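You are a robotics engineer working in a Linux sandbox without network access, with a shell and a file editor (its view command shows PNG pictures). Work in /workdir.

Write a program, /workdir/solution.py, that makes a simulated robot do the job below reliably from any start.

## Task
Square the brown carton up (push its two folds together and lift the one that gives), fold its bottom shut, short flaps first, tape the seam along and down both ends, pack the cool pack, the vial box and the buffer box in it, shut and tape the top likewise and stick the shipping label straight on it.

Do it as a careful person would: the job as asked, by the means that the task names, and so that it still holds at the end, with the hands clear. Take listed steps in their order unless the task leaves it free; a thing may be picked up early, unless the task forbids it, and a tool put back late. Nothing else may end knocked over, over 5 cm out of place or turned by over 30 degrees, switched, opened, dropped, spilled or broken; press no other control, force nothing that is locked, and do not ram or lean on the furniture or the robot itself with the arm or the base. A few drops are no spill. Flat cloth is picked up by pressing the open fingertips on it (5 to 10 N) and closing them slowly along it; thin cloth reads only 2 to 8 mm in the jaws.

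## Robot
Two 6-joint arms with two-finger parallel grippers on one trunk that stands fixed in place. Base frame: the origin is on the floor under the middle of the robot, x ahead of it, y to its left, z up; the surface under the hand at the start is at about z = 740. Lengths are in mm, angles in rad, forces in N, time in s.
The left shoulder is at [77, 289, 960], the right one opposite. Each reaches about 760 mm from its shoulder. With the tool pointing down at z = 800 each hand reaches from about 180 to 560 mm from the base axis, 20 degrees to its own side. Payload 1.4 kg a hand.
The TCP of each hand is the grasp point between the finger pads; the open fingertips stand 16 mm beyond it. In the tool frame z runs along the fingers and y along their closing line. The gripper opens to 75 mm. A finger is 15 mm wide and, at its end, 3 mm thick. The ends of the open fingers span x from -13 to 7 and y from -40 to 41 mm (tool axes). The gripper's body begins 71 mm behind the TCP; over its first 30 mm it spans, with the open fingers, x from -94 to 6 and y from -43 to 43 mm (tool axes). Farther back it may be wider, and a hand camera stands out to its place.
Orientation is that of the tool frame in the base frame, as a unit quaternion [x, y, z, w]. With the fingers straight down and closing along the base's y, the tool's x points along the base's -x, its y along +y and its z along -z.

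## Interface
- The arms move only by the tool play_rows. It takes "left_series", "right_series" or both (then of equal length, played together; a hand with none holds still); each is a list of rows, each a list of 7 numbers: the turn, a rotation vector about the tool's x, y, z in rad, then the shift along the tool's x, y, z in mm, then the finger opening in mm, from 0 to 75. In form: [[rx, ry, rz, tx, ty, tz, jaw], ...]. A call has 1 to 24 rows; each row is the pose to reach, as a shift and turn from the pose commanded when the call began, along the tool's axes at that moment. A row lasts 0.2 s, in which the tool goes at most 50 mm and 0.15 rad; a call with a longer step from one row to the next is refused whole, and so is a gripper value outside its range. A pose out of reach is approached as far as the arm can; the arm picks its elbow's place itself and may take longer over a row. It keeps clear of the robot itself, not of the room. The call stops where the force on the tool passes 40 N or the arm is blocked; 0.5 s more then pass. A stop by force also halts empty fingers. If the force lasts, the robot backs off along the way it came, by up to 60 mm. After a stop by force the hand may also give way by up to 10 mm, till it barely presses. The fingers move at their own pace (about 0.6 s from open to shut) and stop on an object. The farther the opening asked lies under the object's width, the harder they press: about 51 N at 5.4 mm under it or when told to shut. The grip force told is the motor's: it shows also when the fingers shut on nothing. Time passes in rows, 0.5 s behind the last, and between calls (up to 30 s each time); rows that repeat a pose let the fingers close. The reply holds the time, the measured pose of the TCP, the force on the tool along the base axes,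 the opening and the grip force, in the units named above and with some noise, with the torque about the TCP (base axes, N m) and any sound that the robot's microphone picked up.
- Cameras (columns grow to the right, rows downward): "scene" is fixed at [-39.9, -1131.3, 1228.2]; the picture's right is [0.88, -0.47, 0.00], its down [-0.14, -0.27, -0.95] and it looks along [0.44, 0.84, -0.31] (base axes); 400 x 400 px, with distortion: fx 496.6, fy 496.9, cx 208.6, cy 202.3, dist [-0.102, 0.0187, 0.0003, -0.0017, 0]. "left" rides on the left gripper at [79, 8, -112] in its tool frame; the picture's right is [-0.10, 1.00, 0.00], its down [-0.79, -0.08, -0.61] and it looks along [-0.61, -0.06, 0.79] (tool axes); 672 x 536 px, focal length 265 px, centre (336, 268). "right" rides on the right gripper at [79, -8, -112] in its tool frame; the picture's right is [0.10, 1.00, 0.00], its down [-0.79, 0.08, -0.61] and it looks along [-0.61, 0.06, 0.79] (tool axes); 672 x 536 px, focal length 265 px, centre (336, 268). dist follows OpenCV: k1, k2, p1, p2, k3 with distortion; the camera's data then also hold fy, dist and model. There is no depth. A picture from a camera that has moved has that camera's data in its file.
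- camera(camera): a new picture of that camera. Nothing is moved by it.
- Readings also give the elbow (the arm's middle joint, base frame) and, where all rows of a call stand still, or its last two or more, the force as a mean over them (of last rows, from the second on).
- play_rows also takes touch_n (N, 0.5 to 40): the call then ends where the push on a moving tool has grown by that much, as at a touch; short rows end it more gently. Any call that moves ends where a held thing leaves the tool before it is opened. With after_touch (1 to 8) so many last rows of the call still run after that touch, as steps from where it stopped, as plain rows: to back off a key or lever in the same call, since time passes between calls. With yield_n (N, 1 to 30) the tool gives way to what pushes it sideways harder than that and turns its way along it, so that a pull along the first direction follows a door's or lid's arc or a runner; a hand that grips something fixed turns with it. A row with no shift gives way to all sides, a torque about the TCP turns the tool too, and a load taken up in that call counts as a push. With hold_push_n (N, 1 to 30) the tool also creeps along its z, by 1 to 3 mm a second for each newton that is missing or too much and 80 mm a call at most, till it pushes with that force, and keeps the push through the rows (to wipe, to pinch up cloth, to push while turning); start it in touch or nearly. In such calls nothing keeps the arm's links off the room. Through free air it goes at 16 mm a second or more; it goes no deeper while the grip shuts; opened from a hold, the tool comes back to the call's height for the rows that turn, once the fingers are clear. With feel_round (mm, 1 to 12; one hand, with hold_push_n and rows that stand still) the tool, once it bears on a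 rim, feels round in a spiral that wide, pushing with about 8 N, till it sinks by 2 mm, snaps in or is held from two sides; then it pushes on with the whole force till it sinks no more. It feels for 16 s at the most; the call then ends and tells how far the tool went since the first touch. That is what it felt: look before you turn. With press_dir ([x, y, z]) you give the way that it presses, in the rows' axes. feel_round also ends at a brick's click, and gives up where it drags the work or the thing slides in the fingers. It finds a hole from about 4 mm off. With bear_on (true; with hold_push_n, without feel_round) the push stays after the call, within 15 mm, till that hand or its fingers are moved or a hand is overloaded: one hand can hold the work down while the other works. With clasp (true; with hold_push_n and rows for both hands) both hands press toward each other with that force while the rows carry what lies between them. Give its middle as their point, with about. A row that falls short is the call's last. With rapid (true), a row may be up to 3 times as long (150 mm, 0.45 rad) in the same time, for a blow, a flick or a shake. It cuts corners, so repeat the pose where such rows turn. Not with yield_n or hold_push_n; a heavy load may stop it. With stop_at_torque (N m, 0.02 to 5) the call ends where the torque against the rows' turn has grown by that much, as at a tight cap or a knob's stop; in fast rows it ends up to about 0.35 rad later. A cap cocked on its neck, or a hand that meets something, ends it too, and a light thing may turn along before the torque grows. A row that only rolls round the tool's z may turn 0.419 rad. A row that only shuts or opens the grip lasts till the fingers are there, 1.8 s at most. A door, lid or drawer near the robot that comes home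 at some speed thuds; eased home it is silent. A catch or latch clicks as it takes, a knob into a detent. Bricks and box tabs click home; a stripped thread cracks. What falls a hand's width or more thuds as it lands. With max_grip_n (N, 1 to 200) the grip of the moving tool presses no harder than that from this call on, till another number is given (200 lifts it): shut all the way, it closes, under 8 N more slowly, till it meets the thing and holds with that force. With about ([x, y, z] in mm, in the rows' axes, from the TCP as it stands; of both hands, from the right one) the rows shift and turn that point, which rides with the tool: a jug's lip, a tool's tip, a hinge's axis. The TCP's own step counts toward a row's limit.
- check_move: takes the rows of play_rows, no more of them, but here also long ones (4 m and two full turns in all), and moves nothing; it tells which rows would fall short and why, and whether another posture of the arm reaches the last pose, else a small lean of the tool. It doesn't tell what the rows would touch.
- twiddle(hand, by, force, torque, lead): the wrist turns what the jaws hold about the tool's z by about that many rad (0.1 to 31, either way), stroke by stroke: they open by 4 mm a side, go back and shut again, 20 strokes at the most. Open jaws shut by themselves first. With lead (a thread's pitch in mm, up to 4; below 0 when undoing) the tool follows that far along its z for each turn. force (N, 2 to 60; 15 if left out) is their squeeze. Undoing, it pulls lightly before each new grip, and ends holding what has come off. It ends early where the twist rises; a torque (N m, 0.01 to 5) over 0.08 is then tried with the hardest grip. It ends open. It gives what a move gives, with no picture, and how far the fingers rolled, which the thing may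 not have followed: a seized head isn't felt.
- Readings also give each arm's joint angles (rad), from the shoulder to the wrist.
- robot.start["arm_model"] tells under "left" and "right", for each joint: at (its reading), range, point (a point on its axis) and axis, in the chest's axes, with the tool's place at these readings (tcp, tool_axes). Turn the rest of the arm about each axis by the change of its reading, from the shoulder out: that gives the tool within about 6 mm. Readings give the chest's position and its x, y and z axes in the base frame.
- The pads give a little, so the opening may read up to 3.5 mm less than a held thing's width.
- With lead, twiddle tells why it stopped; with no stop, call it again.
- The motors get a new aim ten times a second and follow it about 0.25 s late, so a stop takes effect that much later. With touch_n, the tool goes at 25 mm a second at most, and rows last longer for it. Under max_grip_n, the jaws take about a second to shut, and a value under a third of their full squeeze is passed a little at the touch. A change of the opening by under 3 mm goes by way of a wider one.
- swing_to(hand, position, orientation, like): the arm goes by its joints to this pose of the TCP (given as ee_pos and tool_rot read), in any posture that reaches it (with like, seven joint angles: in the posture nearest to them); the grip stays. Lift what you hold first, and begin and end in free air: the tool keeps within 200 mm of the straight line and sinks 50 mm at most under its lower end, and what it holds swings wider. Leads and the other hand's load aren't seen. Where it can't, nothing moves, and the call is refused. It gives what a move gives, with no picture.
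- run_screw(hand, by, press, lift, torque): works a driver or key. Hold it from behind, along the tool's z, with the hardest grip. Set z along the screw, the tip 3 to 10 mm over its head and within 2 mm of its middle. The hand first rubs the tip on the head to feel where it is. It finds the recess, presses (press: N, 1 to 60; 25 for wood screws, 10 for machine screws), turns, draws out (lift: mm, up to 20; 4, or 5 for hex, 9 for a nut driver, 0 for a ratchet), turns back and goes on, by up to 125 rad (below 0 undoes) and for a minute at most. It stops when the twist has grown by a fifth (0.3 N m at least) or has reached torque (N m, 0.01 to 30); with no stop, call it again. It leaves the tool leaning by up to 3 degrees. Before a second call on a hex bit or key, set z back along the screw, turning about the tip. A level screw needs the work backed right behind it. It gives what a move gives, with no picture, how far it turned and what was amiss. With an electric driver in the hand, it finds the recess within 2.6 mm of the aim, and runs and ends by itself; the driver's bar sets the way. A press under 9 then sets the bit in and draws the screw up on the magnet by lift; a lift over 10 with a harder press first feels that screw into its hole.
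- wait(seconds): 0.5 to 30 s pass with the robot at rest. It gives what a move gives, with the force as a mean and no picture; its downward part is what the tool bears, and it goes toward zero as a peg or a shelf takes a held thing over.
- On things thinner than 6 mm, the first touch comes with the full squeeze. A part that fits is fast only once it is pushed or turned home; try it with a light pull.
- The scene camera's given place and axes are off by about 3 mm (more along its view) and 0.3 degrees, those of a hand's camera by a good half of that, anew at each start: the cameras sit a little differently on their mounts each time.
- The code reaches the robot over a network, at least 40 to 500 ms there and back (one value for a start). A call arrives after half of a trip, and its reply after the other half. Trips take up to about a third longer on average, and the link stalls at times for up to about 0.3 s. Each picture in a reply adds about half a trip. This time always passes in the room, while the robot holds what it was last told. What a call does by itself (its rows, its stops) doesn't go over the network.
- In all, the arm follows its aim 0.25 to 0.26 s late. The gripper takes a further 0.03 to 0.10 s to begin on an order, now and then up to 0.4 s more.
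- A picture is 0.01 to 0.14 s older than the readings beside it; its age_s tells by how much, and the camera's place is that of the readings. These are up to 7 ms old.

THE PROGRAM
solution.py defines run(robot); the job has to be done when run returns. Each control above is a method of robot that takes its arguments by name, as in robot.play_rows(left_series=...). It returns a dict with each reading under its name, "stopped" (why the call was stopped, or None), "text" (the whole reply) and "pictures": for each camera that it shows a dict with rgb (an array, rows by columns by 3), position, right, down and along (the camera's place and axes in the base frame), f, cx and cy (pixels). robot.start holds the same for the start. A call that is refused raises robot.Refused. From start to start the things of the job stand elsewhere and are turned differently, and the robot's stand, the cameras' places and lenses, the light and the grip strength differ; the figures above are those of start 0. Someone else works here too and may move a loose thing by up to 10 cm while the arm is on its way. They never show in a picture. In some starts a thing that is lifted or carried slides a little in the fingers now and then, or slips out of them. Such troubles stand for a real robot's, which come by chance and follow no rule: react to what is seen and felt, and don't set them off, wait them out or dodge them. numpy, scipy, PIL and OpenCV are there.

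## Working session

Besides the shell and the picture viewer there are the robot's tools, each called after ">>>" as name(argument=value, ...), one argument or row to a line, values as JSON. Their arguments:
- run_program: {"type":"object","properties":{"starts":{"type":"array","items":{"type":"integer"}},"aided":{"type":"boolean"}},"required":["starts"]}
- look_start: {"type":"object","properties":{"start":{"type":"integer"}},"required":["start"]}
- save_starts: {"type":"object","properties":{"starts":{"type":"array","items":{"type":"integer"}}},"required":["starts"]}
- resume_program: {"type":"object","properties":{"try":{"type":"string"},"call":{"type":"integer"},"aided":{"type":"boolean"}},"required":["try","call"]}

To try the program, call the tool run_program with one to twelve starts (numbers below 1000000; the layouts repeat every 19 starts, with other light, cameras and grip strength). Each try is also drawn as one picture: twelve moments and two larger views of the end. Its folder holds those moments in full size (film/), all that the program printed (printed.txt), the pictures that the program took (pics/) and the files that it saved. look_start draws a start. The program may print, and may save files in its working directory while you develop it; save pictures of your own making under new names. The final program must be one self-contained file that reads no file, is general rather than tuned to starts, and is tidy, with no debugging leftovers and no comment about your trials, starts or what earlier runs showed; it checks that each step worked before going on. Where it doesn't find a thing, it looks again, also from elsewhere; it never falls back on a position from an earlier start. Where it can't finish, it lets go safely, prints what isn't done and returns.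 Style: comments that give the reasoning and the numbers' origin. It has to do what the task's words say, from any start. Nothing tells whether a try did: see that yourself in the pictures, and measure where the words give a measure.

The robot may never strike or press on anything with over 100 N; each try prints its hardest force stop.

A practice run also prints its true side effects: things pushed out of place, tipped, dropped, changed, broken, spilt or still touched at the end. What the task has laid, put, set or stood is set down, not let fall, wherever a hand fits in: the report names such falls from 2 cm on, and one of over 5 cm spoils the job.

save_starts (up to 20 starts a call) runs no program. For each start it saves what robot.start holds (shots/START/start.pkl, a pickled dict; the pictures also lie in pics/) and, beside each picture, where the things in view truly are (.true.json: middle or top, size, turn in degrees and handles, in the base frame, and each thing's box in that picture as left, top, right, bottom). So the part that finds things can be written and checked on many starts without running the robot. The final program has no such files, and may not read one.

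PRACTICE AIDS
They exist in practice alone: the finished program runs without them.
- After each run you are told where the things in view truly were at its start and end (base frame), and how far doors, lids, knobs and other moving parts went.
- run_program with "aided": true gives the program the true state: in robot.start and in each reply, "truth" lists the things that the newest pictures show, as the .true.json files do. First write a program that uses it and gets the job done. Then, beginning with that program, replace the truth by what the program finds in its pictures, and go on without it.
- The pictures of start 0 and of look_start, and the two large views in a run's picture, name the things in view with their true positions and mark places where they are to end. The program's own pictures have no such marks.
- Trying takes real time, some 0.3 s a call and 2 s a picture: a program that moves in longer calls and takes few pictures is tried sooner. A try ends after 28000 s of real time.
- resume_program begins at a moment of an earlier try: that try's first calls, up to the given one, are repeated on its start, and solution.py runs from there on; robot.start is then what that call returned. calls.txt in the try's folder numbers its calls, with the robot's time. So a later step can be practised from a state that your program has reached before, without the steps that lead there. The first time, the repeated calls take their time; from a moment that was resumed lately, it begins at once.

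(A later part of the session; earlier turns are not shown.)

```bash
cd /workdir && cat src/i_carton.py
```

```text
# ------------------------------------------------------------- squaring up

def drag(body, goal):
    """Slides the flat carton's middle toward a goal under a fingertip of each hand, turning it
    by 50 degrees at most."""
    start = body.things['carton'].middle
    end = start.toward(goal, min(1, rad(50) / (start.gap(goal)[1] + 1e-9)))
    across = start.R.T @ rz(-wrap(end.yaw - start.yaw) / 2) @ Y * 105
    count = int(max(start.gap(end) / vec(10, 0.05))) + 2
    ways = {}
    for arm in body.both:
        places = [start.toward(end, t) @ (across * arm.side) + 8 * Z for t in np.linspace(0, 1, count)]
        farthest = max(places, key=lambda place: np.linalg.norm(place - arm_base(arm.hand)))
        turn = arm.eased(Pose(farthest + 40 * Z, leaning(12 * arm.side, 5)), 0.25).R
        ways[arm] = [pointing(Pose(), place, turn) for place in places]
    slide(body, 'carton', ways, 5, 2.5, 0)
    body.things['carton'] = Flat(end @ Pose((0, SHORT, 0)))


# Squaring is told for the carton's frame F and the angle (degrees) of its end walls to the
# table. One hand is a stop at the lower fold; the other raises the opposite fold toward it.
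# `side` is the stop's side.
FINGER_EDGE = vec(-28, 0, -2)   # a point on the fingers' slanted back edges


def stop_pose(F, side, lean=45.0, shift=(0, 0, 0)):
    return pointing(F, (vec(3, 116, -1) + shift) * (1, side, 1), leaning(side * lean))


def poke_pose(F, place):
    return pointing(F, place, leaning(6, 8))


def fold_place(angle, stop=LEFT_FOLD):
    """Where the upper fold is, with the lower one at y = stop."""
    return vec(3, stop - 2 * LONG - 2 * SHORT * np.cos(rad(angle)), BOARD + 2 * SHORT * np.sin(rad(angle)))


def fold_force(angle):
    """What turns the creases, aimed ever more downward so that the carton needs no stop at last."""
    return vec(0, np.interp(angle, (25, 35, 50, 70, 90, 105, 120, 150), (13, 11, 8, 6, 4, 2.5, 1.5, 0)),
               -np.interp(angle, (10, 25, 50, 70, 90, 105, 120, 150), (2, 3, 4, 5, 7, 9, 9, 7)))


def raise_pose(F, side, angle, off=0.0, stop=LEFT_FOLD):
    place = (fold_place(angle, stop) + (-3, -3 - off, 2)) * (1, side, 1)
    return pointing(F, place, outward(-side, np.interp(angle, (30, 105, 150), (20, -8, -12))), FINGER_EDGE)


def set_stop(body, F, side):
    """Presses the stopping hand's fingertips on the table beside the fold; returns where the fold will lie."""
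    arm = body.left if side > 0 else body.right
    body.move({arm: [stop_pose(F, side)]}, 4)
    body.press({arm: (TIP, [(stop_pose(F, side), -force * Z) for force in (0, 6, 12)])})
    return side * (F.inv() @ arm.pose @ TIP)[1] - 5


def against_stop(body, F, side, point, rows, leans=45.0):
    """Plays rows (pose, force in F) of the pushing hand while the stop takes up the push."""
    stop, pusher = body.both[::int(side)]
    body.press({pusher: (point, [(pose, F.R @ force) for pose, force in rows]),
                stop: (TIP, [(stop_pose(F, side, lean), F.R @ (0, -0.7 * force[1], -12))
                             for (_, force), lean in zip(rows, np.broadcast_to(leans, len(rows)))])})


def push_folds_together(body, F):
    """Squeezes the flat carton between its folds and lifts the right one till it gives.
    Returns where the left fold lies."""
    left, right = body.both
    travel(body, {left: stop_pose(F, 1, shift=(0, 4, 60)), right: poke_pose(F, (3, -280, 60))}, 0)
    confirm(body, 'carton', left, right)
    body.move({left: [stop_pose(F, 1, shift=(0, 4, 13))], right: [poke_pose(F, (3, -280, 12))]}, 15)
    body.settle(left, right)
    body.move({right: [poke_pose(F, (3, -272, 1))]}, 4)
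    stop = set_stop(body, F, 1)

    def squeeze(lifts, forces):
        """The right fold, lifted by so many degrees about the left one, is pushed toward that."""
        spans = [rx(-rad(lift)) @ (0, -376, 0) for lift in lifts]
        against_stop(body, F, 1, TIP, [(poke_pose(F, span + (3, stop, 1)), -unit(span) * force)
                                       for span, force in zip(spans, forces)])
        return np.linalg.norm(left.pose @ TIP - right.pose @ TIP)

    squeeze([0] * 4, (0, 3, 6, 9))
    squeeze(np.linspace(0, 8, 8), [10] * 8)
    span = squeeze([8] * 3, (13, 16, 16))
    for force in range(19, 35, 3):
        last, span = span, squeeze(8 + vec(1.5, 3, 1.5, 0, -1.5, 0), [force] * 6)
        if span < last - 4:
            break
    else:
        raise Failed('the folds do not give')
    # A first bend that stays, so that the fingers' back edges get hold of the fold.
    stop = (F.inv() @ left.pose @ TIP)[1] - 5
    for angles, shares in ((np.linspace(25, 46, 7), np.ones(7)), (np.linspace(43, 12, 8), np.linspace(0.6, 0, 8))):
        against_stop(body, F, 1, TIP, [(poke_pose(F, fold_place(angle, stop) + (0, -6, -4)), fold_force(angle) * share)
                                       for angle, share in zip(angles, shares)])
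    body.move({right: [poke_pose(F, fold_place(12, stop) + (0, -25, 10))]})
    return stop


def raise_walls(body, F, side, stop, start, peak):
    """Pushes the upper fold from its present angle to a peak beyond square, and lets it spring back."""
    still, pusher = body.both[::int(side)]

    def rows(angles, shares=1.0):
        return [(raise_pose(F, side, angle, 0, stop), fold_force(angle) * (1, side, 1) * share)
                for angle, share in zip(angles, np.broadcast_to(shares, len(angles)))]

    body.move({pusher: [raise_pose(F, side, start, 22, stop) + 15 * Z]}, jaws={pusher: 50})
    body.move({pusher: [raise_pose(F, side, start, off, stop) for off in (22, 6)]}, 8)
    against_stop(body, F, side, FINGER_EDGE, rows([start] * 4, (0.2, 0.4, 0.6, 0.7)))
    angles = np.linspace(start + 2, 108, int((108 - start) / 3) + 1)
    against_stop(body, F, side, FINGER_EDGE, rows(angles), np.interp(angles, (70, 100), (45, 50)))
    # From here on the wall leans over the stop, so that has to go.
    body.move({still: [stop_pose(F, side, lean, shift) for lean, shift in
                       ((50, (0, 25, 8)), (50, (0, 80, 50)), (30, (0, 130, 140)))]}, 20)
    back = np.linspace(peak, 84, 18)
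    for part in (rows(np.linspace(110, peak, 16)), rows(back, np.interp(back, (95, peak), (0, 0.7)))):
        body.press({pusher: (FINGER_EDGE, [(pose, F.R @ force) for pose, force in part])})
    body.move({pusher: [pusher.meant + F.R @ (0, -side * out, up) for out, up in ((20, 20), (60, 70))]})


def bend_again(body, box, peak):
    """Pushes the lying carton's walls to a peak angle against the way that they lean."""
    side = -np.sign(box.x[4])
    F, start = box.frame @ Pose((0, -SHORT * np.sin(box.x[4]), 0)), 87 - deg(abs(box.x[4]))
    still, pusher = body.both[::int(side)]
    travel(body, {still: stop_pose(F, side, shift=(0, 20, 50)), pusher: raise_pose(F, side, start, 30) + 40 * Z}, 0)
    confirm(body, 'carton', still, pusher)
    body.move({still: [stop_pose(F, side, shift=(0, 6, 13))]}, 15)
    body.settle(still, pusher)
    raise_walls(body, F, side, set_stop(body, F, side), start, peak)


# --------------------------------------------------------- tipping and turning

NEXT_STANCE = {'lying': 'stilts', 'stilts': 'lying shut', 'lying shut': 'upright'}
# Where the end walls are clasped, from their middles, so that the hands' roots stay off the table.
CLASP_SHIFT = {'lying': vec(0, 0, 22), 'stilts': vec(-20, 0, 0), 'lying shut': vec(-18, 0, 22)}


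def clasp_pose(arm, box, goal, share, gap=0.0, lift=0.0, swing=-56.0):
    """Both open fingertips on an end wall, a share of the way from box to goal. The wrist leans
    32 degrees off the wall's normal: at first toward `swing` degrees ahead of the vertical."""
    angle = share * np.pi / 2 * (goal.stance != box.stance)
    between = box.frame.toward(goal.frame, share)
    height = (box.middle.p[2] - TABLE) * np.cos(angle) + (goal.middle.p[2] - TABLE) * np.sin(angle) + lift
    wrist = ry(angle + rad(swing)) @ (0, arm.side * np.cos(rad(32)), np.sin(rad(32)))
    place = ry(angle) @ CLASP_SHIFT[box.stance] + (0, arm.side * (LONG + BOARD + gap), height)
    return pointing(between, place, axes(-wrist, -arm.side * Y), vec(-9, 0, 16))


def clasp_swing(arm, box, goal):
    """The joints' least room and the swing that gives the most: a quarter turn takes nearly the
    whole range of the wrist's pitch."""
    def room(swing):
        return min(arm.room(clasp_pose(arm, box, goal, *stage, swing))
                   for stage in ((0, 22, 0), (0, 0, 0), (0, 0, 22), (0.5, 0, 22), (1, 0, 22), (1, 22, 0)))
    return max((room(swing), swing) for swing in (range(-66, -43, 2) if goal.stance != box.stance else range(-40, 21, 5)))


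def clasp(body, goal):
    """Lifts the carton between both hands and sets it down as the goal: in the same stance, or
    turned a quarter with its near side up."""
    box = body.things['carton']
    swings = {arm: clasp_swing(arm, box, goal)[1] for arm in body.both}

    def at(arm, share, gap, lift=0):
        return clasp_pose(arm, box, goal, share, gap, lift, swings[arm])

    def squeeze(rows):
        body.press({arm: (TIP, [(at(arm, share, gap, lift), box.frame.toward(goal.frame, share).R @ (0, -arm.side * force, 0))
                                for share, gap, lift, force in rows]) for arm in body.both})

    travel(body, {arm: at(arm, 0, 30, 90) for arm in body.both}, OPEN)
    confirm(body, 'carton', *body.both)
    body.move({arm: [at(arm, 0, 22), at(arm, 0, 12)] for arm in body.both}, 22)
    body.settle(*body.both)
    squeeze([(0, gap, 0, force) for gap, force in ((6, 0), (2, 0), (0, 2), (0, 4), (0, 6), (0, 7), (0, 7))])
    body.things['carton'] = goal
    squeeze([(0, 0, lift, 7) for lift in (8, 16, 22)] + [(share, 0, 22, 7) for share in np.linspace(0.04, 1, 21)])
    squeeze([(1, 0, lift, 7) for lift in (15, 9, 4, 0, -3, -3)]
            + [(1, gap, 0, force) for gap, force in ((0, 4), (0, 1), (5, 0), (15, 0), (22, 0))])
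    body.move({arm: [Pose(at(arm, 1, 45, 60).p, at(arm, 0.75, 45).R)] for arm in body.both})


def steer_pose(arm, lid, point, normal, off=0.0, up=0.0):
    """The shut fingers reaching 24 mm below a wall's upper edge and touching that at a point of
    the lid; the right hand takes the opposite point."""
    normal = lid.R @ normal * arm.side
    point = lid @ (point * arm.side) + normal * off + up * Z
    turn = arm.eased(Pose(point, leaning(25 * arm.side)), 0.25).R
    ends, roots = np.stack([finger_corners(0, side).reshape(2, 4, 3) for side in (-1, 1)], axis=1).reshape(2, 8, 3) @ turn.T
    level = ends[:, 2].min() + 24
    rim = ends + (roots - ends) * ((level - ends[:, 2]) / (roots - ends)[:, 2])[:, None]
    place = point - rim.mean(axis=0)
    return Pose(place - normal * ((place + np.vstack([ends, rim]) - point) @ normal).min(), turn)


def steer(body, place, turn, point, normal):
    """Turns the shut carton and slides it to a place, squeezed with 4.5 N between two fingertips."""
    box = body.things['carton']
    end = box.moved(Pose(place, rz(box.frame.yaw + turn)))

    def squeeze(rows):
        lids = [box.lid.toward(end.lid, t) for t, _, _ in rows]
        body.press({arm: (TIP, [(steer_pose(arm, lid, point, normal, off), -force * arm.side * unit(lid.R @ (unit(point) + normal)))
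                                for lid, (_, off, force) in zip(lids, rows)]) for arm in body.both})

    travel(body, {arm: steer_pose(arm, box.lid, point, normal, 25, 60) for arm in body.both}, 0)
    confirm(body, 'carton', *body.both)
    body.move({arm: [steer_pose(arm, box.lid, point, normal, *way) for way in ((18, 30), (15, 0))] for arm in body.both}, 15)
    body.settle(*body.both, within=2, tries=2)
    count = int(max(box.frame.gap(end.frame) / vec(8, 0.075))) + 6
    body.things['carton'] = end
    squeeze([(0, off, force) for off, force in ((8, 0), (3, 0), (0, 1), (0, 3), (0, 4.5))]
            + [(t, 0, 4.5) for t in np.r_[np.linspace(0, 1, count), 1, 1]])
    squeeze([(1, off, force) for off, force in ((0, 2), (2, 0), (8, 0), (15, 0))])
    body.move({arm: [steer_pose(arm, end.lid, point, normal, 25, 60)] for arm in body.both}, 20)


LONG_WALLS, END_WALLS = (vec(SHORT + BOARD, 38, 0), X), (vec(-25, LONG + BOARD, 0), Y)


# ------------------------------------------------------------------- folding

def hinge_frame(box):
    return box.middle + SHORT_HINGE * Z


def fold_short_flaps(body, peak):
    """Bends both short flaps in to a peak angle (degrees), with the fingertips 52 mm from the creases."""
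    B, point = hinge_frame(body.things['carton']), vec(4, 0, 15)

    def at(arm, angle, off=0.0):
        place = rx(arm.side * rad(angle)) @ (0, arm.side * (BOARD + off), 52) + (0, arm.side * LONG, 0)
        return pointing(B, place, outward(arm.side, np.interp(angle, (100, 150), (32, 22))), point)

    def bend(angles, share):
        body.press({arm: (point, [(at(arm, angle), B.R @ rx(arm.side * rad(min(angle, 110))) @ (-arm.side * Y)
                                   * share * np.interp(angle, (0, 45), (0.5, 3))) for angle in angles]) for arm in body.both})

    clear = {arm: arm.eased(at(arm, 0, 35) + 20 * Z) for arm in body.both}
    travel(body, clear, 30)
    confirm(body, 'carton', *body.both)
    body.move({arm: [at(arm, 0, 15)] for arm in body.both}, 15)
    body.settle(*body.both)
    bend(np.linspace(0, 70, 16), 1)
    bend(np.linspace(70, peak, int((peak - 70) / 5) + 2), 1)
    bend(np.linspace(peak, peak - 70, 12), 0)
    body.things['carton'].x[5:7] = rad(peak - 60)
    body.move({arm: [pose] for arm, pose in clear.items()})


def bar_axes(azimuth, slope, roll):
    """The shut fingers' slanted back edge as a bar that points this way (degrees)."""
    return rz(rad(azimuth)) @ ry(rad(slope)) @ rx(rad(roll)) @ ry(-rad(45)) @ axes(-Z, X)


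# The points of the fingers that bear on the long flaps' edges, and on the short flaps.
FLAP_POINT, BAR_POINT = {'left': vec(-37, 0, -11), 'right': vec(6, 10, -16)}, vec(-50, 0, -24)


def flap_pose(arm, B, angle, off=0.0):
    """The left hand on the near long flap's edge, or the right one on the far flap's. At last
    the left one's fingers lie across the seam."""
    if arm.hand == 'left':
        along, turn = 68, bar_axes(np.interp(angle, (65, 88), (-128, -135)), np.interp(angle, (45, 72, 88), (17, 12, 4)),
                                   np.interp(angle, (50, 80), (35, 28)))
    else:
        along, turn = -10, ry(-rad(np.interp(angle, (45, 72), (39, 43)))) @ rx(rad(40)) @ axes(-Z, -Y)
    edge = ry(-rad(angle)) @ (2, 0, FLAP) + (SHORT + 0.3 * off, along, LONG_HINGE - SHORT_HINGE + off)
    return pointing(B, edge * (-arm.side, 1, 1), turn, FLAP_POINT[arm.hand])


def flap_force(arm, B, angle):
    """Mostly downward, so that the table's friction holds the carton."""
    right = arm.hand == 'right'
    return B.R @ (arm.side * np.interp(angle, (0, 12, 30, 50, 75), (2, 4.5 + right, 3 + right, 2, 0)), 0,
                  -np.interp(angle, (0, 30, 50, 75, 90), (8, 8, 6, 6, 5 if right else 16)) - right)


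def bar_pose(B, up, along=0.0):
    """The right hand's fingers lying along the seam, over both short flaps."""
    return pointing(B, (2, 8 + along, up), rz(rad(22)) @ rx(rad(45)) @ axes(-Z, Y), BAR_POINT)


def fold_long_flaps(body, hold_short):
    """Shuts both long flaps and leaves the left hand lying on them. With hold_short the right hand
    first keeps the short flaps down till the near long flap is over them."""
    B, (left, right) = hinge_frame(body.things['carton']), body.both
    extra = {arm: np.zeros(3) for arm in body.both}

    def touch(*arms):
        body.press({arm: (FLAP_POINT[arm.hand], [(flap_pose(arm, B, 0, off), flap_force(arm, B, 0) * share * (share, 1, 1))
                                                 for off, share in ((8, 0), (3, 0.1), (0, 0.4), (0, 0.7), (0, 1))]) for arm in arms})

    def bend(angles, *arms):
        body.follow({arm: (FLAP_POINT[arm.hand], [(flap_pose(arm, B, angle), flap_force(arm, B, angle)) for angle in angles])
                     for arm in arms}, extra)

    def beside(arm):
        return arm.eased(flap_pose(arm, B, 0, 30) + (0, 100 * arm.side, 15))

    def above(arm):
        return [arm.eased(flap_pose(arm, B, 0, 28)), flap_pose(arm, B, 0, 14)]

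    if hold_short:
        travel(body, {left: beside(left), right: right.eased(bar_pose(B, 85, -170))}, 0)
        confirm(body, 'carton', left, right)
        body.move({left: above(left), right: [right.eased(bar_pose(B, 75, -30)), bar_pose(B, 45)]}, 20)
        body.settle(left, right)
        body.press({right: (BAR_POINT, [(bar_pose(B, up), -np.interp(up, (-18, 25), (9, 0)) * Z) for up in np.linspace(40, -18, 10)])})
        touch(left)
        bend(np.linspace(2, 44, 13), left)
        body.move({right: [bar_pose(B, 0), bar_pose(B, 12, -5), bar_pose(B, 16, -110),
                           right.eased(bar_pose(B, 30, -190)), right.eased(bar_pose(B, 85, -200))]}, 15)
        travel(body, {right: beside(right)})
        body.move({right: above(right)}, 20)
        body.settle(right)
        touch(right)
        bend(np.linspace(2, 44, 10), right)
    else:
        travel(body, {arm: beside(arm) for arm in body.both}, 0)
        confirm(body, 'carton', left, right)
        body.move({arm: above(arm) for arm in body.both}, 20)
        body.settle(left, right)
        touch(left, right)
        bend(np.r_[np.linspace(2, 20, 6), np.linspace(24, 44, 6)], left, right)
    bend(np.linspace(48, 76, 9), left, right)
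    angles = np.r_[np.linspace(78, 90, 6), 90, 90]
    body.press({left: (FLAP_POINT['left'], [(flap_pose(left, B, angle), flap_force(left, B, angle)) for angle in angles]),
                right: (FLAP_POINT['right'], [(flap_pose(right, B, min(angle, 82)), -4 * Z) for angle in angles])})
    body.press({right: (TIP, [(flap_pose(right, B, 82, off), -force * Z) for off, force in ((0, 2), (5, 0), (15, 0), (30, 0))])})
    body.things['carton'].x[5:] = SHUT
    body.move({right: [right.eased(right.meant + (0, -160, 40))]})
```

```bash
cd /workdir && cat src/z_job.py src/j_tape.py
```

```text
# ------------------------------------------------------------------- the job

def survey(body, plan, again):
    """Looks the table over with both hands, learns the arms' errors from that, and finds the things."""
    body.things = dict(UNSEEN)
    rest(body, body.left)
    views = []
    for arm in (body.right, body.left):
        for pose in survey_poses(body, arm):
            travel(body, {arm: pose}, OPEN)
            views.append(snap_view(body, arm))
        rest(body, arm)
    pairs = match_spots(views)
    if calibrate(body, views, pairs) > 1.5:
        raise Failed('the pictures do not agree')
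    for arm in body.both:
        balance(arm, views)
    found = {name: find(name, views) for name in ('carton', Gun.name, 'label', *ITEMS)}
    calibrate(body, views, pairs, [thing for name, thing in found.items() if thing and name not in ITEMS], (3, 2, 1.5, 1, 1, 1))
    for name, thing in found.items():
        if thing is None:
            found[name] = search(body, name, vec(430, 0, TABLE), body.both)
        elif name in ITEMS:
            fit(thing, nearest(views, thing.frame.p, 5), (5, 4, 3))
    ground = Ground(views, found.values())
    body.things = dict(found, leaflet=find_leaflet(views, pairs) or UNSEEN['leaflet'])
    return Plan(body, ground)


def square_up(body, plan, again):
    if isinstance(body.things['carton'], Flat):
        if again:
            review(body)
        make_room(body, plan)
        F = body.things['carton'].frame
        stop = push_folds_together(body, F)
        body.things['carton'] = Box(F, 'lying')
        raise_walls(body, F, 1, stop, 15, 150)
    # A crease springs back by about 60 degrees; what is left over is bent out the other way.
    for _ in range(3):
        box = body.things['carton']
        box, _ = measure(body, *[box.skewed(rad(skew)) for skew in (0, -25, 25, -55)])
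        if abs(box.x[4]) < rad(6):
            return
        bend_again(body, box, 150)
    raise Failed('the carton does not stay square')


def tip_till(body, plan, stance):
    for _ in range(6):
        box = body.things['carton']
        if box.stance == stance:
            return
        goal = Box(plan.places[NEXT_STANCE[box.stance]], NEXT_STANCE[box.stance])
        if min(clasp_swing(arm, box, goal)[0] for arm in body.both) < 0.08:
            goal = box.moved(plan.places[box.stance])       # first to where the wrists can make the turn
        clasp(body, goal)
        measure(body, goal, box)
    raise Failed('the carton cannot be tipped')


def seal_bottom(body, plan, again):
    if again:
        measure(body, body.things['carton'])
    tip_till(body, plan, 'stilts')
    station_gun(body, plan)
    seal(body, plan.places['stilts'].p, packed=False)


def turn_over(body, plan, again):
    measure(body, body.things['carton'])
    tip_till(body, plan, 'upright')


def pack_items(body, plan, again):
    for name in BERTHS:
        if name in body.things:
            measure(body, body.things['carton'])
            pack(body, plan.ground, name)


def seal_top(body, plan, again):
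    station_gun(body, plan)
    seal(body, plan.places['upright'].p, packed=True)


def label_carton(body, plan, again):
    frame = stuck_label(body)
    if frame is None:
        align(body, plan.places['upright'].p)
        rest(body, body.left)
        peel(body)
        stick(body)
        frame = stuck_label(body)
    if frame is None:
        raise Failed('the label is not on the lid')
    smooth(body, frame)


def return_gun(body, plan, again):
    for _ in range(3):
        gun = refind(body, Gun.name, look_round(body, body.things[Gun.name].frame.p, 300, [body.right]), [body.right])
        if max(gun.frame.gap(plan.home or gun.frame) / vec(20, rad(10))) < 1:
            return
        carry_gun(body, plan.home)
    raise Failed('the tape gun is not back in its place')


STEPS = [('squaring the carton up', square_up), ('shutting and taping its bottom', seal_bottom),
         ('turning it over', turn_over), ('packing the three items', pack_items),
         ('shutting and taping its top', seal_top), ('sticking the label on', label_carton)]


def attempt(body, step, plan):
    """Tries a step till it has failed three times, getting the hands clear in between. A thing
    that someone has moved counts less. Returns whether it worked, and its result."""
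    troubles = 0
    while troubles < 3:
        try:
            return True, step(body, plan, troubles > 0)
        except (Failed, body.robot.Refused) as why:
            print('Trouble:', why)
            troubles += 0.4 if isinstance(why, Moved) else 1
        get_clear(body)
    return False, None


def get_clear(body):
    for _ in range(3):
        try:
            return let_go(body)
        except (Failed, body.robot.Refused) as why:
            print('Trouble in getting clear:', why)


def run(robot):
    body = Body(robot)
    left_over = [name for name, _ in STEPS]
    surveyed, plan = attempt(body, survey, None)
    if surveyed:
        for name, step in STEPS:
            if not attempt(body, step, plan)[0]:
                break
            left_over.remove(name)
        if not attempt(body, return_gun, plan)[0]:
            left_over.append('putting the tape gun back')
    get_clear(body)
    print('Not done: ' + '; '.join(left_over) if left_over else 'The carton is packed, taped and labelled.')


# -------------------------------------------------------------------- taping

# Grips on the gun's handle. The wrist reaches the one for taping only once the gun lies turned
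# to the left, so the other one carries it to such a station and home again.
CARRY, GRIP = Pose((-76, -18, 28), DOWN), Pose((-38, -18, 28), axes(-Z, X))
GUN_JAW = 60.0
ROLLER_RADIUS = 11.5
WALL = -(LONG + BOARD + ROLLER_RADIUS)      # the roller's middle while it touches the right end wall


def gun_frame(lid, y, z):
    """The gun upright in the seam's plane, leaning 5 degrees to the right, with its roller at y, z of the lid."""
    turn = rx(rad(5)) @ np.column_stack([-Z, -Y, -X])
    return lid @ Pose(vec(0, y, z) - turn @ Gun.ROLLER, turn)


def take_gun(body, grip):
    if not any(pick(body, Gun.name, body.right, grip, GUN_JAW) for _ in range(4)):
        raise Failed('the tape gun cannot be taken')


def carry_gun(body, frame):
    take_gun(body, CARRY)
    put(body, body.right, frame, GUN_JAW)


def gauge_gun(body):
    """Measures by its hub how far the gun has slid in the fingers."""
    right, level = body.right, Pose((0, 0, TABLE))
    view, gun = snap_view(body, right), Gun(level)
    view.pose = level @ right.grasp.inv() @ right.errors.mount()
    gun.spread[:4] = 12, 1, 0.01, 8
    if fit(gun, [view], (60, 40, 24, 16, 10, 6, 4)).support > 0.4:
        right.hold(right.thing, right.grasp @ level.inv() @ gun.frame)
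    check_hold(right)


def hold_down(body):
    """Lays the left hand's fingers across the seam of the shut carton."""
    left, B = body.left, hinge_frame(body.things['carton'])
    travel(body, {left: left.eased(flap_pose(left, B, 90, 48) + (0, 60, 15))}, 0)
    confirm(body, 'carton', left)
    body.move({left: [flap_pose(left, B, 90, off) for off in (33, 15)]}, 20)
    body.settle(left)
    body.press({left: (FLAP_POINT['left'], [(flap_pose(left, B, 90, off), -force * Z)
                                            for off, force in ((9, 0), (5, 1), (3, 4), (3, 10), (3, 16))])})


def tape_half(body):
    """With the left hand on the lid: rolls tape up the right end wall and along the seam to 30 mm
    beyond its middle, tears it off there and lays the gun down again."""
    left, right = body.both
    box = body.things['carton']
    lid, B = box.lid, hinge_frame(box)
    take_gun(body, GRIP)
    station = right.thing.frame

    def at(y, z):
        return right.carrying(gun_frame(lid, y, z))

    def roll(rows, held=False):
        plans = {right: (right.grasp @ Gun.ROLLER, [(at(y, z), lid.R @ (0, along, up)) for y, z, along, up in rows])}
        if held:    # 24 N on the lid keep the carton from sliding or tipping under the roller's 7.5 N
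            plans[left] = FLAP_POINT['left'], [(flap_pose(left, B, 90, 3), lid.R @ (0, -0.4 * row[2], -24)) for row in rows]
        body.press(plans)

    def on_top(ys):
        return [(y, ROLLER_RADIUS, 1, -8) for y in ys]

    body.move({right: [right.eased(right.meant + 40 * Z), at(-260, 40)]}, 25)
    gauge_gun(body)
    body.move({right: [at(-165, -20), at(WALL - 14, -52)]}, 25)
    body.settle(right, within=2)
    # The roller cannot climb over the edge under pressure, so it goes round that in the air.
    roll([(WALL - off, -52, force, 0) for off, force in ((8, 0), (2, 0.5), (0, 3), (0, 7), (0, 7.5))]
         + [(WALL, z, 7.5, 1.5) for z in np.r_[np.linspace(-46, -12, 6), -12]]
         + [(WALL + y, z, force, 0) for y, z, force in ((0, -12, 3), (-3, -8, 0), (-3, 6, 0), (5, 15, 0), (15, 17, 0), (21, 15, 0))]
         + [(WALL + 21, ROLLER_RADIUS, 0, -force) for force in (2, 6, 8, 8)], held=True)
    roll(on_top(np.linspace(-98, -45, 10)))
    body.press({left: (FLAP_POINT['left'], [(flap_pose(left, B, 90, off), -force * Z)
                                            for off, force in ((3, 16), (3, 8), (3, 1), (11, 0), (28, 0))])})
    body.move({left: [left.eased(flap_pose(left, B, 90, 63) + 90 * Y)]})
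    roll(on_top(np.linspace(-39, 30, 12)))
    # Lifting the gun and taking it back draws the tape over the blade.
    roll([(30, z, 0, -force) for z, force in ((ROLLER_RADIUS, 4), (12, 0), (25, 0), (45, 0))])
    body.move({right: [at(-140, 70), at(-260, 60), right.eased(right.carrying(station) + 110 * Z)]}, 25)
    put(body, right, station, GUN_JAW)


def taped_halves(box, views):
    """For the left and the right half: whether tape lies on the seam and down the end wall."""
    halves = []
    for turn in (0, np.pi):
        lid = box.lid @ Pose(R=rz(turn))
        wall = lid @ Pose((0, LONG + BOARD, 0), rx(-np.pi / 2))
        facing = [view for view in views if (lid.inv() @ view.pose.p)[1] > LONG + 40]
        halves.append((vote(views, 'tape', plane(lid, (-12, 4), (13, 105))).mean(),
                       vote(facing, 'tape', plane(wall, (-12, 8), (13, 36))).mean()))
    return np.min(halves, axis=1) > 0.5


def align(body, place):
    """Brings the shut carton square to the robot and to its place, if it stands too far off."""
    for _ in range(4):
        frame = body.things['carton'].frame
        if abs(frame.yaw) < rad(7) and np.linalg.norm(frame.p - place) < 20:
            return
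        steer(body, place, -frame.yaw, *END_WALLS)
        measure(body, body.things['carton'])
    raise Failed('the carton cannot be brought to its place')


def seal(body, place, packed):
    """Shuts and tapes the upper end. The gun reaches the right end only, so the carton is turned
    round between the halves. Over an empty carton the short flaps are bent so far that they
    stay level; over a packed one they have to be held."""
    for _ in range(9):
        box = body.things['carton']
        guesses = [box.with_flaps(flaps) for flaps in (box.x[5:], SHUT, rad((45, 45, 30, 30)))]
        box, views = measure(body, *guesses)
        shut = box.x[7:].min() > rad(75)
        left, right = taped_halves(box, views) if shut else (False, False)
        if left and right:
            return
        if right:
            steer(body, place, rad(120) - box.frame.yaw, *LONG_WALLS)
            measure(body, body.things['carton'])
            align(body, place)
        elif shut:
            align(body, place)
            hold_down(body)
            tape_half(body)
        elif box.x[5:7].min() < rad(25):
            fold_short_flaps(body, 103 if packed else 152)
        else:
            fold_long_flaps(body, packed)
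            tape_half(body)
    raise Failed('the tape does not hold')
```

```bash
cd /workdir && cat src/a_motion.py
```

```text
import copy
import functools
import itertools

import cv2
import numpy as np
from scipy import linalg, ndimage, sparse
from scipy.spatial.distance import cdist
from scipy.spatial.transform import Rotation

# ------------------------------------------------------------------ geometry

TABLE = 740.0
X, Y, Z = np.eye(3)
SIDE = {'left': 1.0, 'right': -1.0}
OTHER = {'left': 'right', 'right': 'left'}


class Failed(Exception):
    """A step did not work and cannot be mended where it stands."""


class Moved(Failed):
    """A thing is no longer where it was measured."""


def vec(*values):
    return np.array(values, float)


def unit(v):
    v = np.asarray(v, float)
    return v / (np.sqrt((v * v).sum(axis=-1, keepdims=True)) + 1e-12)


def cross(a, b):
    """Like np.cross, but quicker on few vectors."""
    a, b = np.asarray(a, float).T, np.asarray(b, float).T
    return np.array([a[1] * b[2] - a[2] * b[1], a[2] * b[0] - a[0] * b[2], a[0] * b[1] - a[1] * b[0]]).T


def rx(a):
    c, s = np.cos(a), np.sin(a)
    return np.array([[1, 0, 0], [0, c, -s], [0, s, c]])


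def ry(a):
    c, s = np.cos(a), np.sin(a)
    return np.array([[c, 0, s], [0, 1, 0], [-s, 0, c]])


def rz(a):
    c, s = np.cos(a), np.sin(a)
    return np.array([[c, -s, 0], [s, c, 0], [0, 0, 1]])


def rot(v):
    return cv2.Rodrigues(np.asarray(v, float))[0]


def rotvec(R):
    return Rotation.from_matrix(R).as_rotvec()


def wrap(a, period=2 * np.pi):
    return (a + period / 2) % period - period / 2


rad, deg = np.radians, np.degrees


class Pose:
    """A rigid frame: origin p, axes in the columns of R."""

    def __init__(self, p=(0, 0, 0), R=np.eye(3)):
        self.p, self.R = np.array(p, float), np.array(R, float)

    def __matmul__(self, other):
        if isinstance(other, Pose):
            return Pose(self.p + self.R @ other.p, self.R @ other.R)
        return self.p + np.asarray(other, float) @ self.R.T

    def __add__(self, shift):
        return Pose(self.p + shift, self.R)

    def __sub__(self, shift):
        return Pose(self.p - shift, self.R)

    def inv(self):
        return Pose(-self.R.T @ self.p, self.R.T)

    def turned(self, turn, about):
        Q = rot(turn)
        return Pose(about + Q @ (self.p - about), Q @ self.R)

    def toward(self, other, t):
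        return Pose(self.p + t * (other.p - self.p), rot(t * rotvec(other.R @ self.R.T)) @ self.R)

    def gap(self, other):
        return np.linalg.norm(self.p - other.p), np.linalg.norm(rotvec(other.R @ self.R.T))

    @property
    def yaw(self):
        return np.arctan2(self.R[1, 0], self.R[0, 0])


def axes(z, x):
    """Tool axes with the fingers along z and the camera's side as near to x as can be."""
    z = unit(z)
    y = unit(cross(z, x))
    return np.column_stack([cross(y, z), y, z])


DOWN = axes(-Z, -X)
TIP = vec(-3, 0, 16)    # the middle of the fingers' ends in the tool frame


def pointing(frame, place, turn, point=TIP):
    """The tool pose with the axes `turn` that has its `point` at a place; both are given in a frame."""
    return frame @ Pose(np.asarray(place, float) - turn @ point, turn)


def leaning(left=0.0, back=0.0):
    """Fingers down and the camera toward the robot, with the wrist leaned by so many degrees."""
    return ry(-rad(back)) @ rx(-rad(left)) @ DOWN


def outward(side, lean):
    """Fingers down and the camera to one side, with the wrist leaned that way."""
    return rx(-side * rad(lean)) @ axes(-Z, side * Y)

# ---------------------------------------------------------------- kinematics
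# Link lengths and joint ranges are those of robot.start["arm_model"] with all joints turned
# back to zero. Its third joint is fixed and left out here.

Q_LOW = vec(-2.583, -1.535, 0.035, -1.535, 0.035, -2.059)
Q_HIGH = vec(3.019, 2.059, 3.054, 1.535, 3.106, 2.059)
WRIST_TO_TCP = vec(44, 0, 166.3)


def arm_base(hand):
    return vec(60, 300 * SIDE[hand], 960)


def chain(hand, q):
    """Shoulder, elbow, wrist pitch joint and wrist centre, and the pose of the TCP."""
    s = SIDE[hand]
    R = rz(-s * q[0])
    points = [arm_base(hand) + 20 * R[:, 0]]
    for angle, link in zip(q[1:4], ((0, 0, 264), (-60, 0, 245), (0, 0, 74))):
        R = R @ ry(angle)
        points.append(points[-1] + R @ link)
    R = R @ rx(-s * q[4]) @ ry(q[5]) @ rx(s * np.pi / 2)
    return points, Pose(points[-1] + R @ WRIST_TO_TCP, R)


def forward(hand, q):
    return chain(hand, q)[1]


def inverse(hand, pose):
    """Joint angles in the elbow-up posture, or None where the pose is too far away."""
    s = SIDE[hand]
    w = pose.p - pose.R @ WRIST_TO_TCP - arm_base(hand)
    yaw = np.arctan2(w[1], w[0])
    M = rz(-yaw) @ pose.R @ rx(-s * np.pi / 2)
    pitch = np.arctan2(-s * M[0, 1], -s * M[2, 1])
    x, z = np.hypot(w[0], w[1]) - 20 - 74 * np.sin(pitch), w[2] - 74 * np.cos(pitch)
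    upper, fore = 264.0, np.hypot(60, 245)
    c = (x * x + z * z - upper ** 2 - fore ** 2) / (2 * upper * fore)
    if abs(c) > 1:
        return None
    bend = np.arccos(c)
    shoulder = np.arctan2(x, z) - np.arctan2(fore * np.sin(bend), upper + fore * c)
    elbow = bend + np.arctan2(60, 245)
    return vec(-s * yaw, shoulder, elbow, wrap(pitch - shoulder - elbow),
               np.arccos(np.clip(M[1, 1], -1, 1)), np.arctan2(-s * M[1, 0], s * M[1, 2]))


def joint_room(q):
    """How far (rad) the posture is from a joint's limit or from the stretched elbow."""
    if q is None:
        return -1.0
    return min((q - Q_LOW).min(), (Q_HIGH - q).min(), (q[2] - 0.24) / 2)


def joint_lines(hand, q):
    """The joints' axes, a point on each, and the pose of the TCP."""
    s = SIDE[hand]
    points, tcp = chain(hand, q)
    plane = rz(-s * q[0])
    return (np.array([-s * Z] + [plane[:, 1]] * 3 + [-s * (plane @ ry(q[1:4].sum()))[:, 0], -s * tcp.R[:, 2]]),
            np.array([arm_base(hand)] + points + [points[3]]), tcp)


def load_torque(hand, q, point, force):
    """Joint torques (N m) that a force (N) at a point of the tool frame makes."""
    directions, origins, tcp = joint_lines(hand, q)
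    return cross(directions, tcp @ point - origins) @ force / 1000


def gravity_torque(hand, q):
    """Rough joint torques from the arm's own weight; the calibration fits their scale."""
    directions, origins, tcp = joint_lines(hand, q)
    kilograms = vec(0, 1.2, 1.0, 0.45, 0.4, 0.7)    # of the link beyond each joint
    centres = np.vstack([origins[0], (origins[1:3] + origins[2:4]) / 2, origins[4], origins[4] + 30 * tcp.R[:, 2], tcp @ (-40, 0, -85)])
    levers = np.triu(np.tile(kilograms, (6, 1)))
    return -9.81 * cross(directions, levers @ centres - levers.sum(axis=1)[:, None] * origins)[:, 2] / 1000


# Where a hand camera sits in its tool frame (the task's figures, to one more digit).
def camera_mount(hand):
    s = SIDE[hand]
    u, _, v = np.linalg.svd([[-0.0975 * s, -0.787, -0.6093], [0.9952, -0.077 * s, -0.0597 * s],
                             [0, -0.6122, 0.7907]])
    return Pose((79.2, 7.6 * s, -112.5), u @ v)


MOUNT = {hand: camera_mount(hand) for hand in SIDE}


class ArmErrors:
    """How the true arm differs from its readings, in mm and mrad: the turn and shift of the
    camera on its mount and of the arm's foot, and for each joint an offset, a sag for each
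    N m of weight, and a play toward the last motion and toward the weight."""

    def __init__(self, hand):
        self.hand, self.x = hand, np.zeros(36)

    def foot(self):
        return (Pose() + self.x[9:12]).turned(self.x[6:9] / 1000, arm_base(self.hand) + self.x[9:12])

    def slack(self, weight, lean):
        offset, sag, play, droop = self.x[12:].reshape(4, 6)
        return (offset + sag * weight + play * lean + droop * np.tanh(weight / 0.1)) / 1000

    def tool(self, q, lean, weight):
        return self.foot() @ forward(self.hand, q + self.slack(weight, lean))

    def mount(self):
        nominal = MOUNT[self.hand]
        return Pose(nominal.p + self.x[3:6], rot(self.x[:3] / 1000) @ nominal.R)


# -------------------------------------------------------------------- motion

# Each joint comes to rest about this far (rad) short of its aim, from friction.
FRICTION = vec(4.0, 12.0, 12.0, 8.0, 7.5, 6.5) / 1000
# The joints' stiffness (N m / rad), from the force readings against the lag behind the aim.
# The force readings themselves are too rough, so forces are made by aiming beyond the contact.
STIFFNESS = vec(80, 75, 80, 17, 13, 12)
OPEN = 75.0


class Arm:
    def __init__(self, hand, reply):
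        self.hand, self.side, self.errors = hand, SIDE[hand], ArmErrors(hand)
        self.read(reply)
        self.aim = self.q.copy()        # joints of the commanded pose
        self.goal = self.q.copy()       # joints that the arm is meant to have
        self.lean = np.zeros(6)         # -1..1: the side on which each joint's friction is taken up
        self.friction = FRICTION.copy()
        self.adrift = True              # whether the commanded pose is unknown
        self.trim = np.zeros(6)         # extra aim that took up the last of the way to this place
        self.push = np.zeros(6)         # extra aim with which the tool presses
        self.jaw = float(np.clip(self.width, 0, OPEN))
        self.white = np.ones(3)         # the bare table's colour in this hand's camera
        self.hold()

    def hold(self, thing=None, frame=None):
        """Notes what the hand holds, with its frame in the tool frame; or that it is empty."""
        self.thing, self.grasp = thing, frame
        self.held = placed(frame, thing.balls()) if thing else np.zeros((0, 4))

    def read(self, reply):
        self.q = np.delete(np.array(reply[f'{self.hand}_joint angles'], float), 2)
        self.width = float(reply[f'{self.hand}_width'])

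    def burden(self, q):
        """The joint torques from what the hand holds."""
        if not self.thing:
            return np.zeros(6)
        return load_torque(self.hand, q, self.grasp @ self.thing.balance, -self.thing.weight * Z)

    def weight(self, q):
        return gravity_torque(self.hand, q) + self.burden(q)

    def tool(self, q, lean=0.0):
        return self.errors.tool(q, lean, self.weight(q))

    def joints(self, pose):
        """The readings at which the tool truly has this pose."""
        q = inverse(self.hand, self.errors.foot().inv() @ pose)
        return None if q is None else q - self.errors.slack(self.weight(q), 0.0)

    def reach(self, pose):
        q = self.joints(pose)
        if joint_room(q) < 0:
            raise Failed(f'the {self.hand} arm does not reach {np.round(pose.p)}')
        return q

    @property
    def pose(self):
        return self.tool(self.q, self.lean)

    @property
    def meant(self):
        return self.tool(self.goal)

    @property
    def busy(self):
        return bool(self.thing) or self.push.any()

    def room(self, pose):
        """How far (rad) a pose is within reach; 150 mm to the robot's body count as 1 rad."""
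        q = self.joints(pose)
        return -1.0 if q is None else min(joint_room(q), trunk_gap(self.hand, q) / 150)

    def eased(self, pose, room=0.08):
        """The pose, with the wrist leaned toward the shoulder, or away from it, as far as reaching it needs."""
        axis = unit(cross(pose.p - arm_base(self.hand), Z))
        for lean in rad(sorted(range(-40, 61, 4), key=lambda lean: abs(lean - 1))):
            leaned = pose.turned(axis * lean, pose.p)
            if self.room(leaned) > room:
                return leaned
        return pose

    def carrying(self, frame):
        """The tool pose that puts the held thing at this frame."""
        return frame @ self.grasp.inv()

    def effort(self, q, force, at):
        """The extra aim with which the tool's point `at` exerts a force (N) without giving way."""
        return load_torque(self.hand, q, at, np.asarray(force, float)) / STIFFNESS

    def line(self, poses, step=30.0, turn=0.11):
        """Joint rows that take the tool straight from pose to pose."""
        rows, last = [], self.meant
        for pose in poses:
            far, angle = last.gap(pose)
            n = max(1, int(np.ceil(max(far / step, angle / turn) - 1e-6)))
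            rows += [self.reach(last.toward(pose, t)) for t in np.arange(1, n + 1) / n]
            last = pose
        return rows


class Body:
    """Both arms, moved in true coordinates."""

    def __init__(self, robot):
        self.robot = robot
        self.arms = {hand: Arm(hand, robot.start) for hand in SIDE}
        self.both = self.left, self.right = tuple(self.arms.values())
        self.things = {}                # what stands on the table, by name
        self.heard = []                 # the sounds since the list was last cleared

    def take(self, reply):
        for arm in self.both:
            arm.read(reply)
        if reply.get('heard'):
            self.heard.append(str(reply['heard']))
        return reply

    def anchor(self, *arms):
        """The commanded poses are not among the readings, so command the present ones anew."""
        for arm in arms:
            pose, arm.adrift = forward(arm.hand, arm.q), False
            try:
                self.take(self.robot.swing_to(
                    hand=arm.hand, position=pose.p.tolist(), like=np.insert(arm.q, 2, 0).tolist(),
                    orientation=Rotation.from_matrix(pose.R).as_quat().tolist()))
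            except self.robot.Refused:
                arm.adrift = True       # too near the robot's own parts: try again before the next move
            arm.aim = inverse(arm.hand, pose)
            arm.goal, arm.lean, arm.trim, arm.push = arm.aim.copy(), np.zeros(6), np.zeros(6), np.zeros(6)

    def play(self, paths, jaws=None, pushes=None, **options):
        """Plays joint rows ({arm: rows}) together. jaws gives an arm's opening and pushes its
        effort, as one value or one for each row. Raises Failed if the robot stops."""
        self.anchor(*[arm for arm in paths if arm.adrift])
        count = max(len(rows) for rows in paths.values())

        def per_row(values, dims):
            values = np.array(values, float)
            values = values[None] if values.ndim < dims else values
            at = np.linspace(0, len(values) - 1, count) if len(values) > 1 else np.zeros(count)
            low = np.floor(at).astype(int)
            part = (at - low).reshape((-1,) + (1,) * (dims - 1))
            return values[low] * (1 - part) + values[np.minimum(low + 1, len(values) - 1)] * part

        plans = {}
        for arm, rows in paths.items():
            lean, last, plan = arm.lean, arm.goal, [np.r_[arm.aim, arm.goal, arm.lean, arm.push, arm.jaw]]
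            for goal, push, jaw in zip(per_row(rows, 2), per_row((pushes or {}).get(arm, arm.push), 2),
                                       per_row((jaws or {}).get(arm, arm.jaw), 1)):
                lean = np.clip(lean + (goal - last) / 0.002, -1, 1)
                aim = goal + arm.friction * lean + arm.trim + push - arm.burden(goal) / STIFFNESS
                plan.append(np.r_[np.clip(aim, Q_LOW + 0.002, Q_HIGH - 0.002), goal, lean, push, jaw])
                last = goal
            plans[arm] = np.array(plan)

        # Split any row that would pass the limits of 50 mm and 0.15 rad.
        steps = {arm: [] for arm in plans}
        for i in range(count):
            gaps = [forward(arm.hand, plan[i, :6]).gap(forward(arm.hand, plan[i + 1, :6]))
                    for arm, plan in plans.items()]
            n = int(np.max(np.array(gaps) / (46, 0.138))) + 1
            for arm, plan in plans.items():
                part = np.linspace(plan[i], plan[i + 1], n + 1)[1:]
                part[:, 24] = plan[i + 1, 24]
                steps[arm] += list(part)

        total = len(next(iter(steps.values())))
        for part in np.array_split(np.arange(total), -(-total // 24)):
            series = {}
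            for arm in plans:
                start = forward(arm.hand, arm.aim).inv()
                rows = [(start @ forward(arm.hand, steps[arm][i][:6]), steps[arm][i][24]) for i in part]
                series[arm.hand + '_series'] = [[*map(float, rotvec(pose.R)), *map(float, pose.p), float(jaw)]
                                                for pose, jaw in rows]
            reply = self.take(self.robot.play_rows(**series, **options))
            for arm in plans:
                last = steps[arm][part[-1]]
                arm.aim, arm.goal, arm.lean, arm.push = last[:24].reshape(4, 6).copy()
                arm.jaw = last[24]
            why = reply['stopped'] or next((key for key in reply if 'out of reach' in key), None)
            if why:
                self.anchor(*self.both)
                raise Failed(f'the move was stopped: {why}')

    def move(self, ways, step=30.0, jaws=None):
        """Takes hands straight through poses ({arm: poses}), pressing on nothing."""
        self.play({arm: arm.line(poses, step) for arm, poses in ways.items()}, jaws, {arm: np.zeros(6) for arm in ways})

    def fingers(self, arm, jaw, rows=3, **options):
        self.play({arm: [arm.goal] * rows}, {arm: jaw}, **options)

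    def settle(self, *arms, within=1.2, tries=3):
        """In free air: take up what friction and load have left of the way to the goal."""
        for _ in range(tries):
            off = [arm for arm in arms if max(arm.pose.gap(arm.meant) / vec(within, within / 120)) > 1]
            if not off:
                return
            turned = {}
            for arm in off:
                miss = (arm.goal - arm.q) * (np.abs(arm.goal - arm.q) > 0.0015)
                turned[arm] = miss * arm.lean < -0.001
                arm.lean = np.where(miss, np.sign(miss), arm.lean)
                # No more than friction and weight can explain, in case the hand is not free after all.
                arm.trim = np.clip(arm.trim + miss, -0.04, 0.04)
            self.play({arm: [arm.goal] * 2 for arm in off})
            for arm in off:     # a joint that has turned back is now off by twice the error in its friction
                friction = np.clip(arm.friction + 0.4 * turned[arm] * (arm.goal - arm.q) * arm.lean, FRICTION / 4, 2 * FRICTION)
                arm.trim, arm.friction = arm.trim + (arm.friction - friction) * arm.lean, friction
        if any(arm.pose.gap(arm.meant)[0] > 12 for arm in arms):
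            self.anchor(*arms)
            raise Failed('a hand does not get to its place')

    def press(self, plans, jaws=None):
        """Takes hands through poses while they exert forces. plans gives for each arm a point of
        its tool and a list of (pose, force), one for each row."""
        paths = {arm: [arm.reach(pose) for pose, _ in rows] for arm, (_, rows) in plans.items()}
        self.play(paths, jaws, {arm: [arm.effort(q, force, point) for q, (_, force) in zip(paths[arm], rows)]
                                for arm, (point, rows) in plans.items()})

    def follow(self, plans, extra):
        """Like press, but every three rows it adds half of the level force that the lag shows
        to be missing, up to 4 N. `extra` keeps that force for each arm."""
        for first in range(0, len(next(iter(plans.values()))[1]), 3):
            self.press({arm: (point, [(pose, force + extra[arm]) for pose, force in rows[first:first + 3]])
                        for arm, (point, rows) in plans.items()})
            for arm, (point, _) in plans.items():
                torques = np.array([load_torque(arm.hand, arm.q, point, way) for way in (X, Y)])
                lag = (arm.meant @ point - arm.pose @ point)[:2]
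                force = extra[arm] + 0.5 * np.r_[np.linalg.solve(1000 * (torques / STIFFNESS) @ torques.T, lag), 0]
                extra[arm] = force * min(1, 4 / (np.linalg.norm(force) + 1e-9))
```

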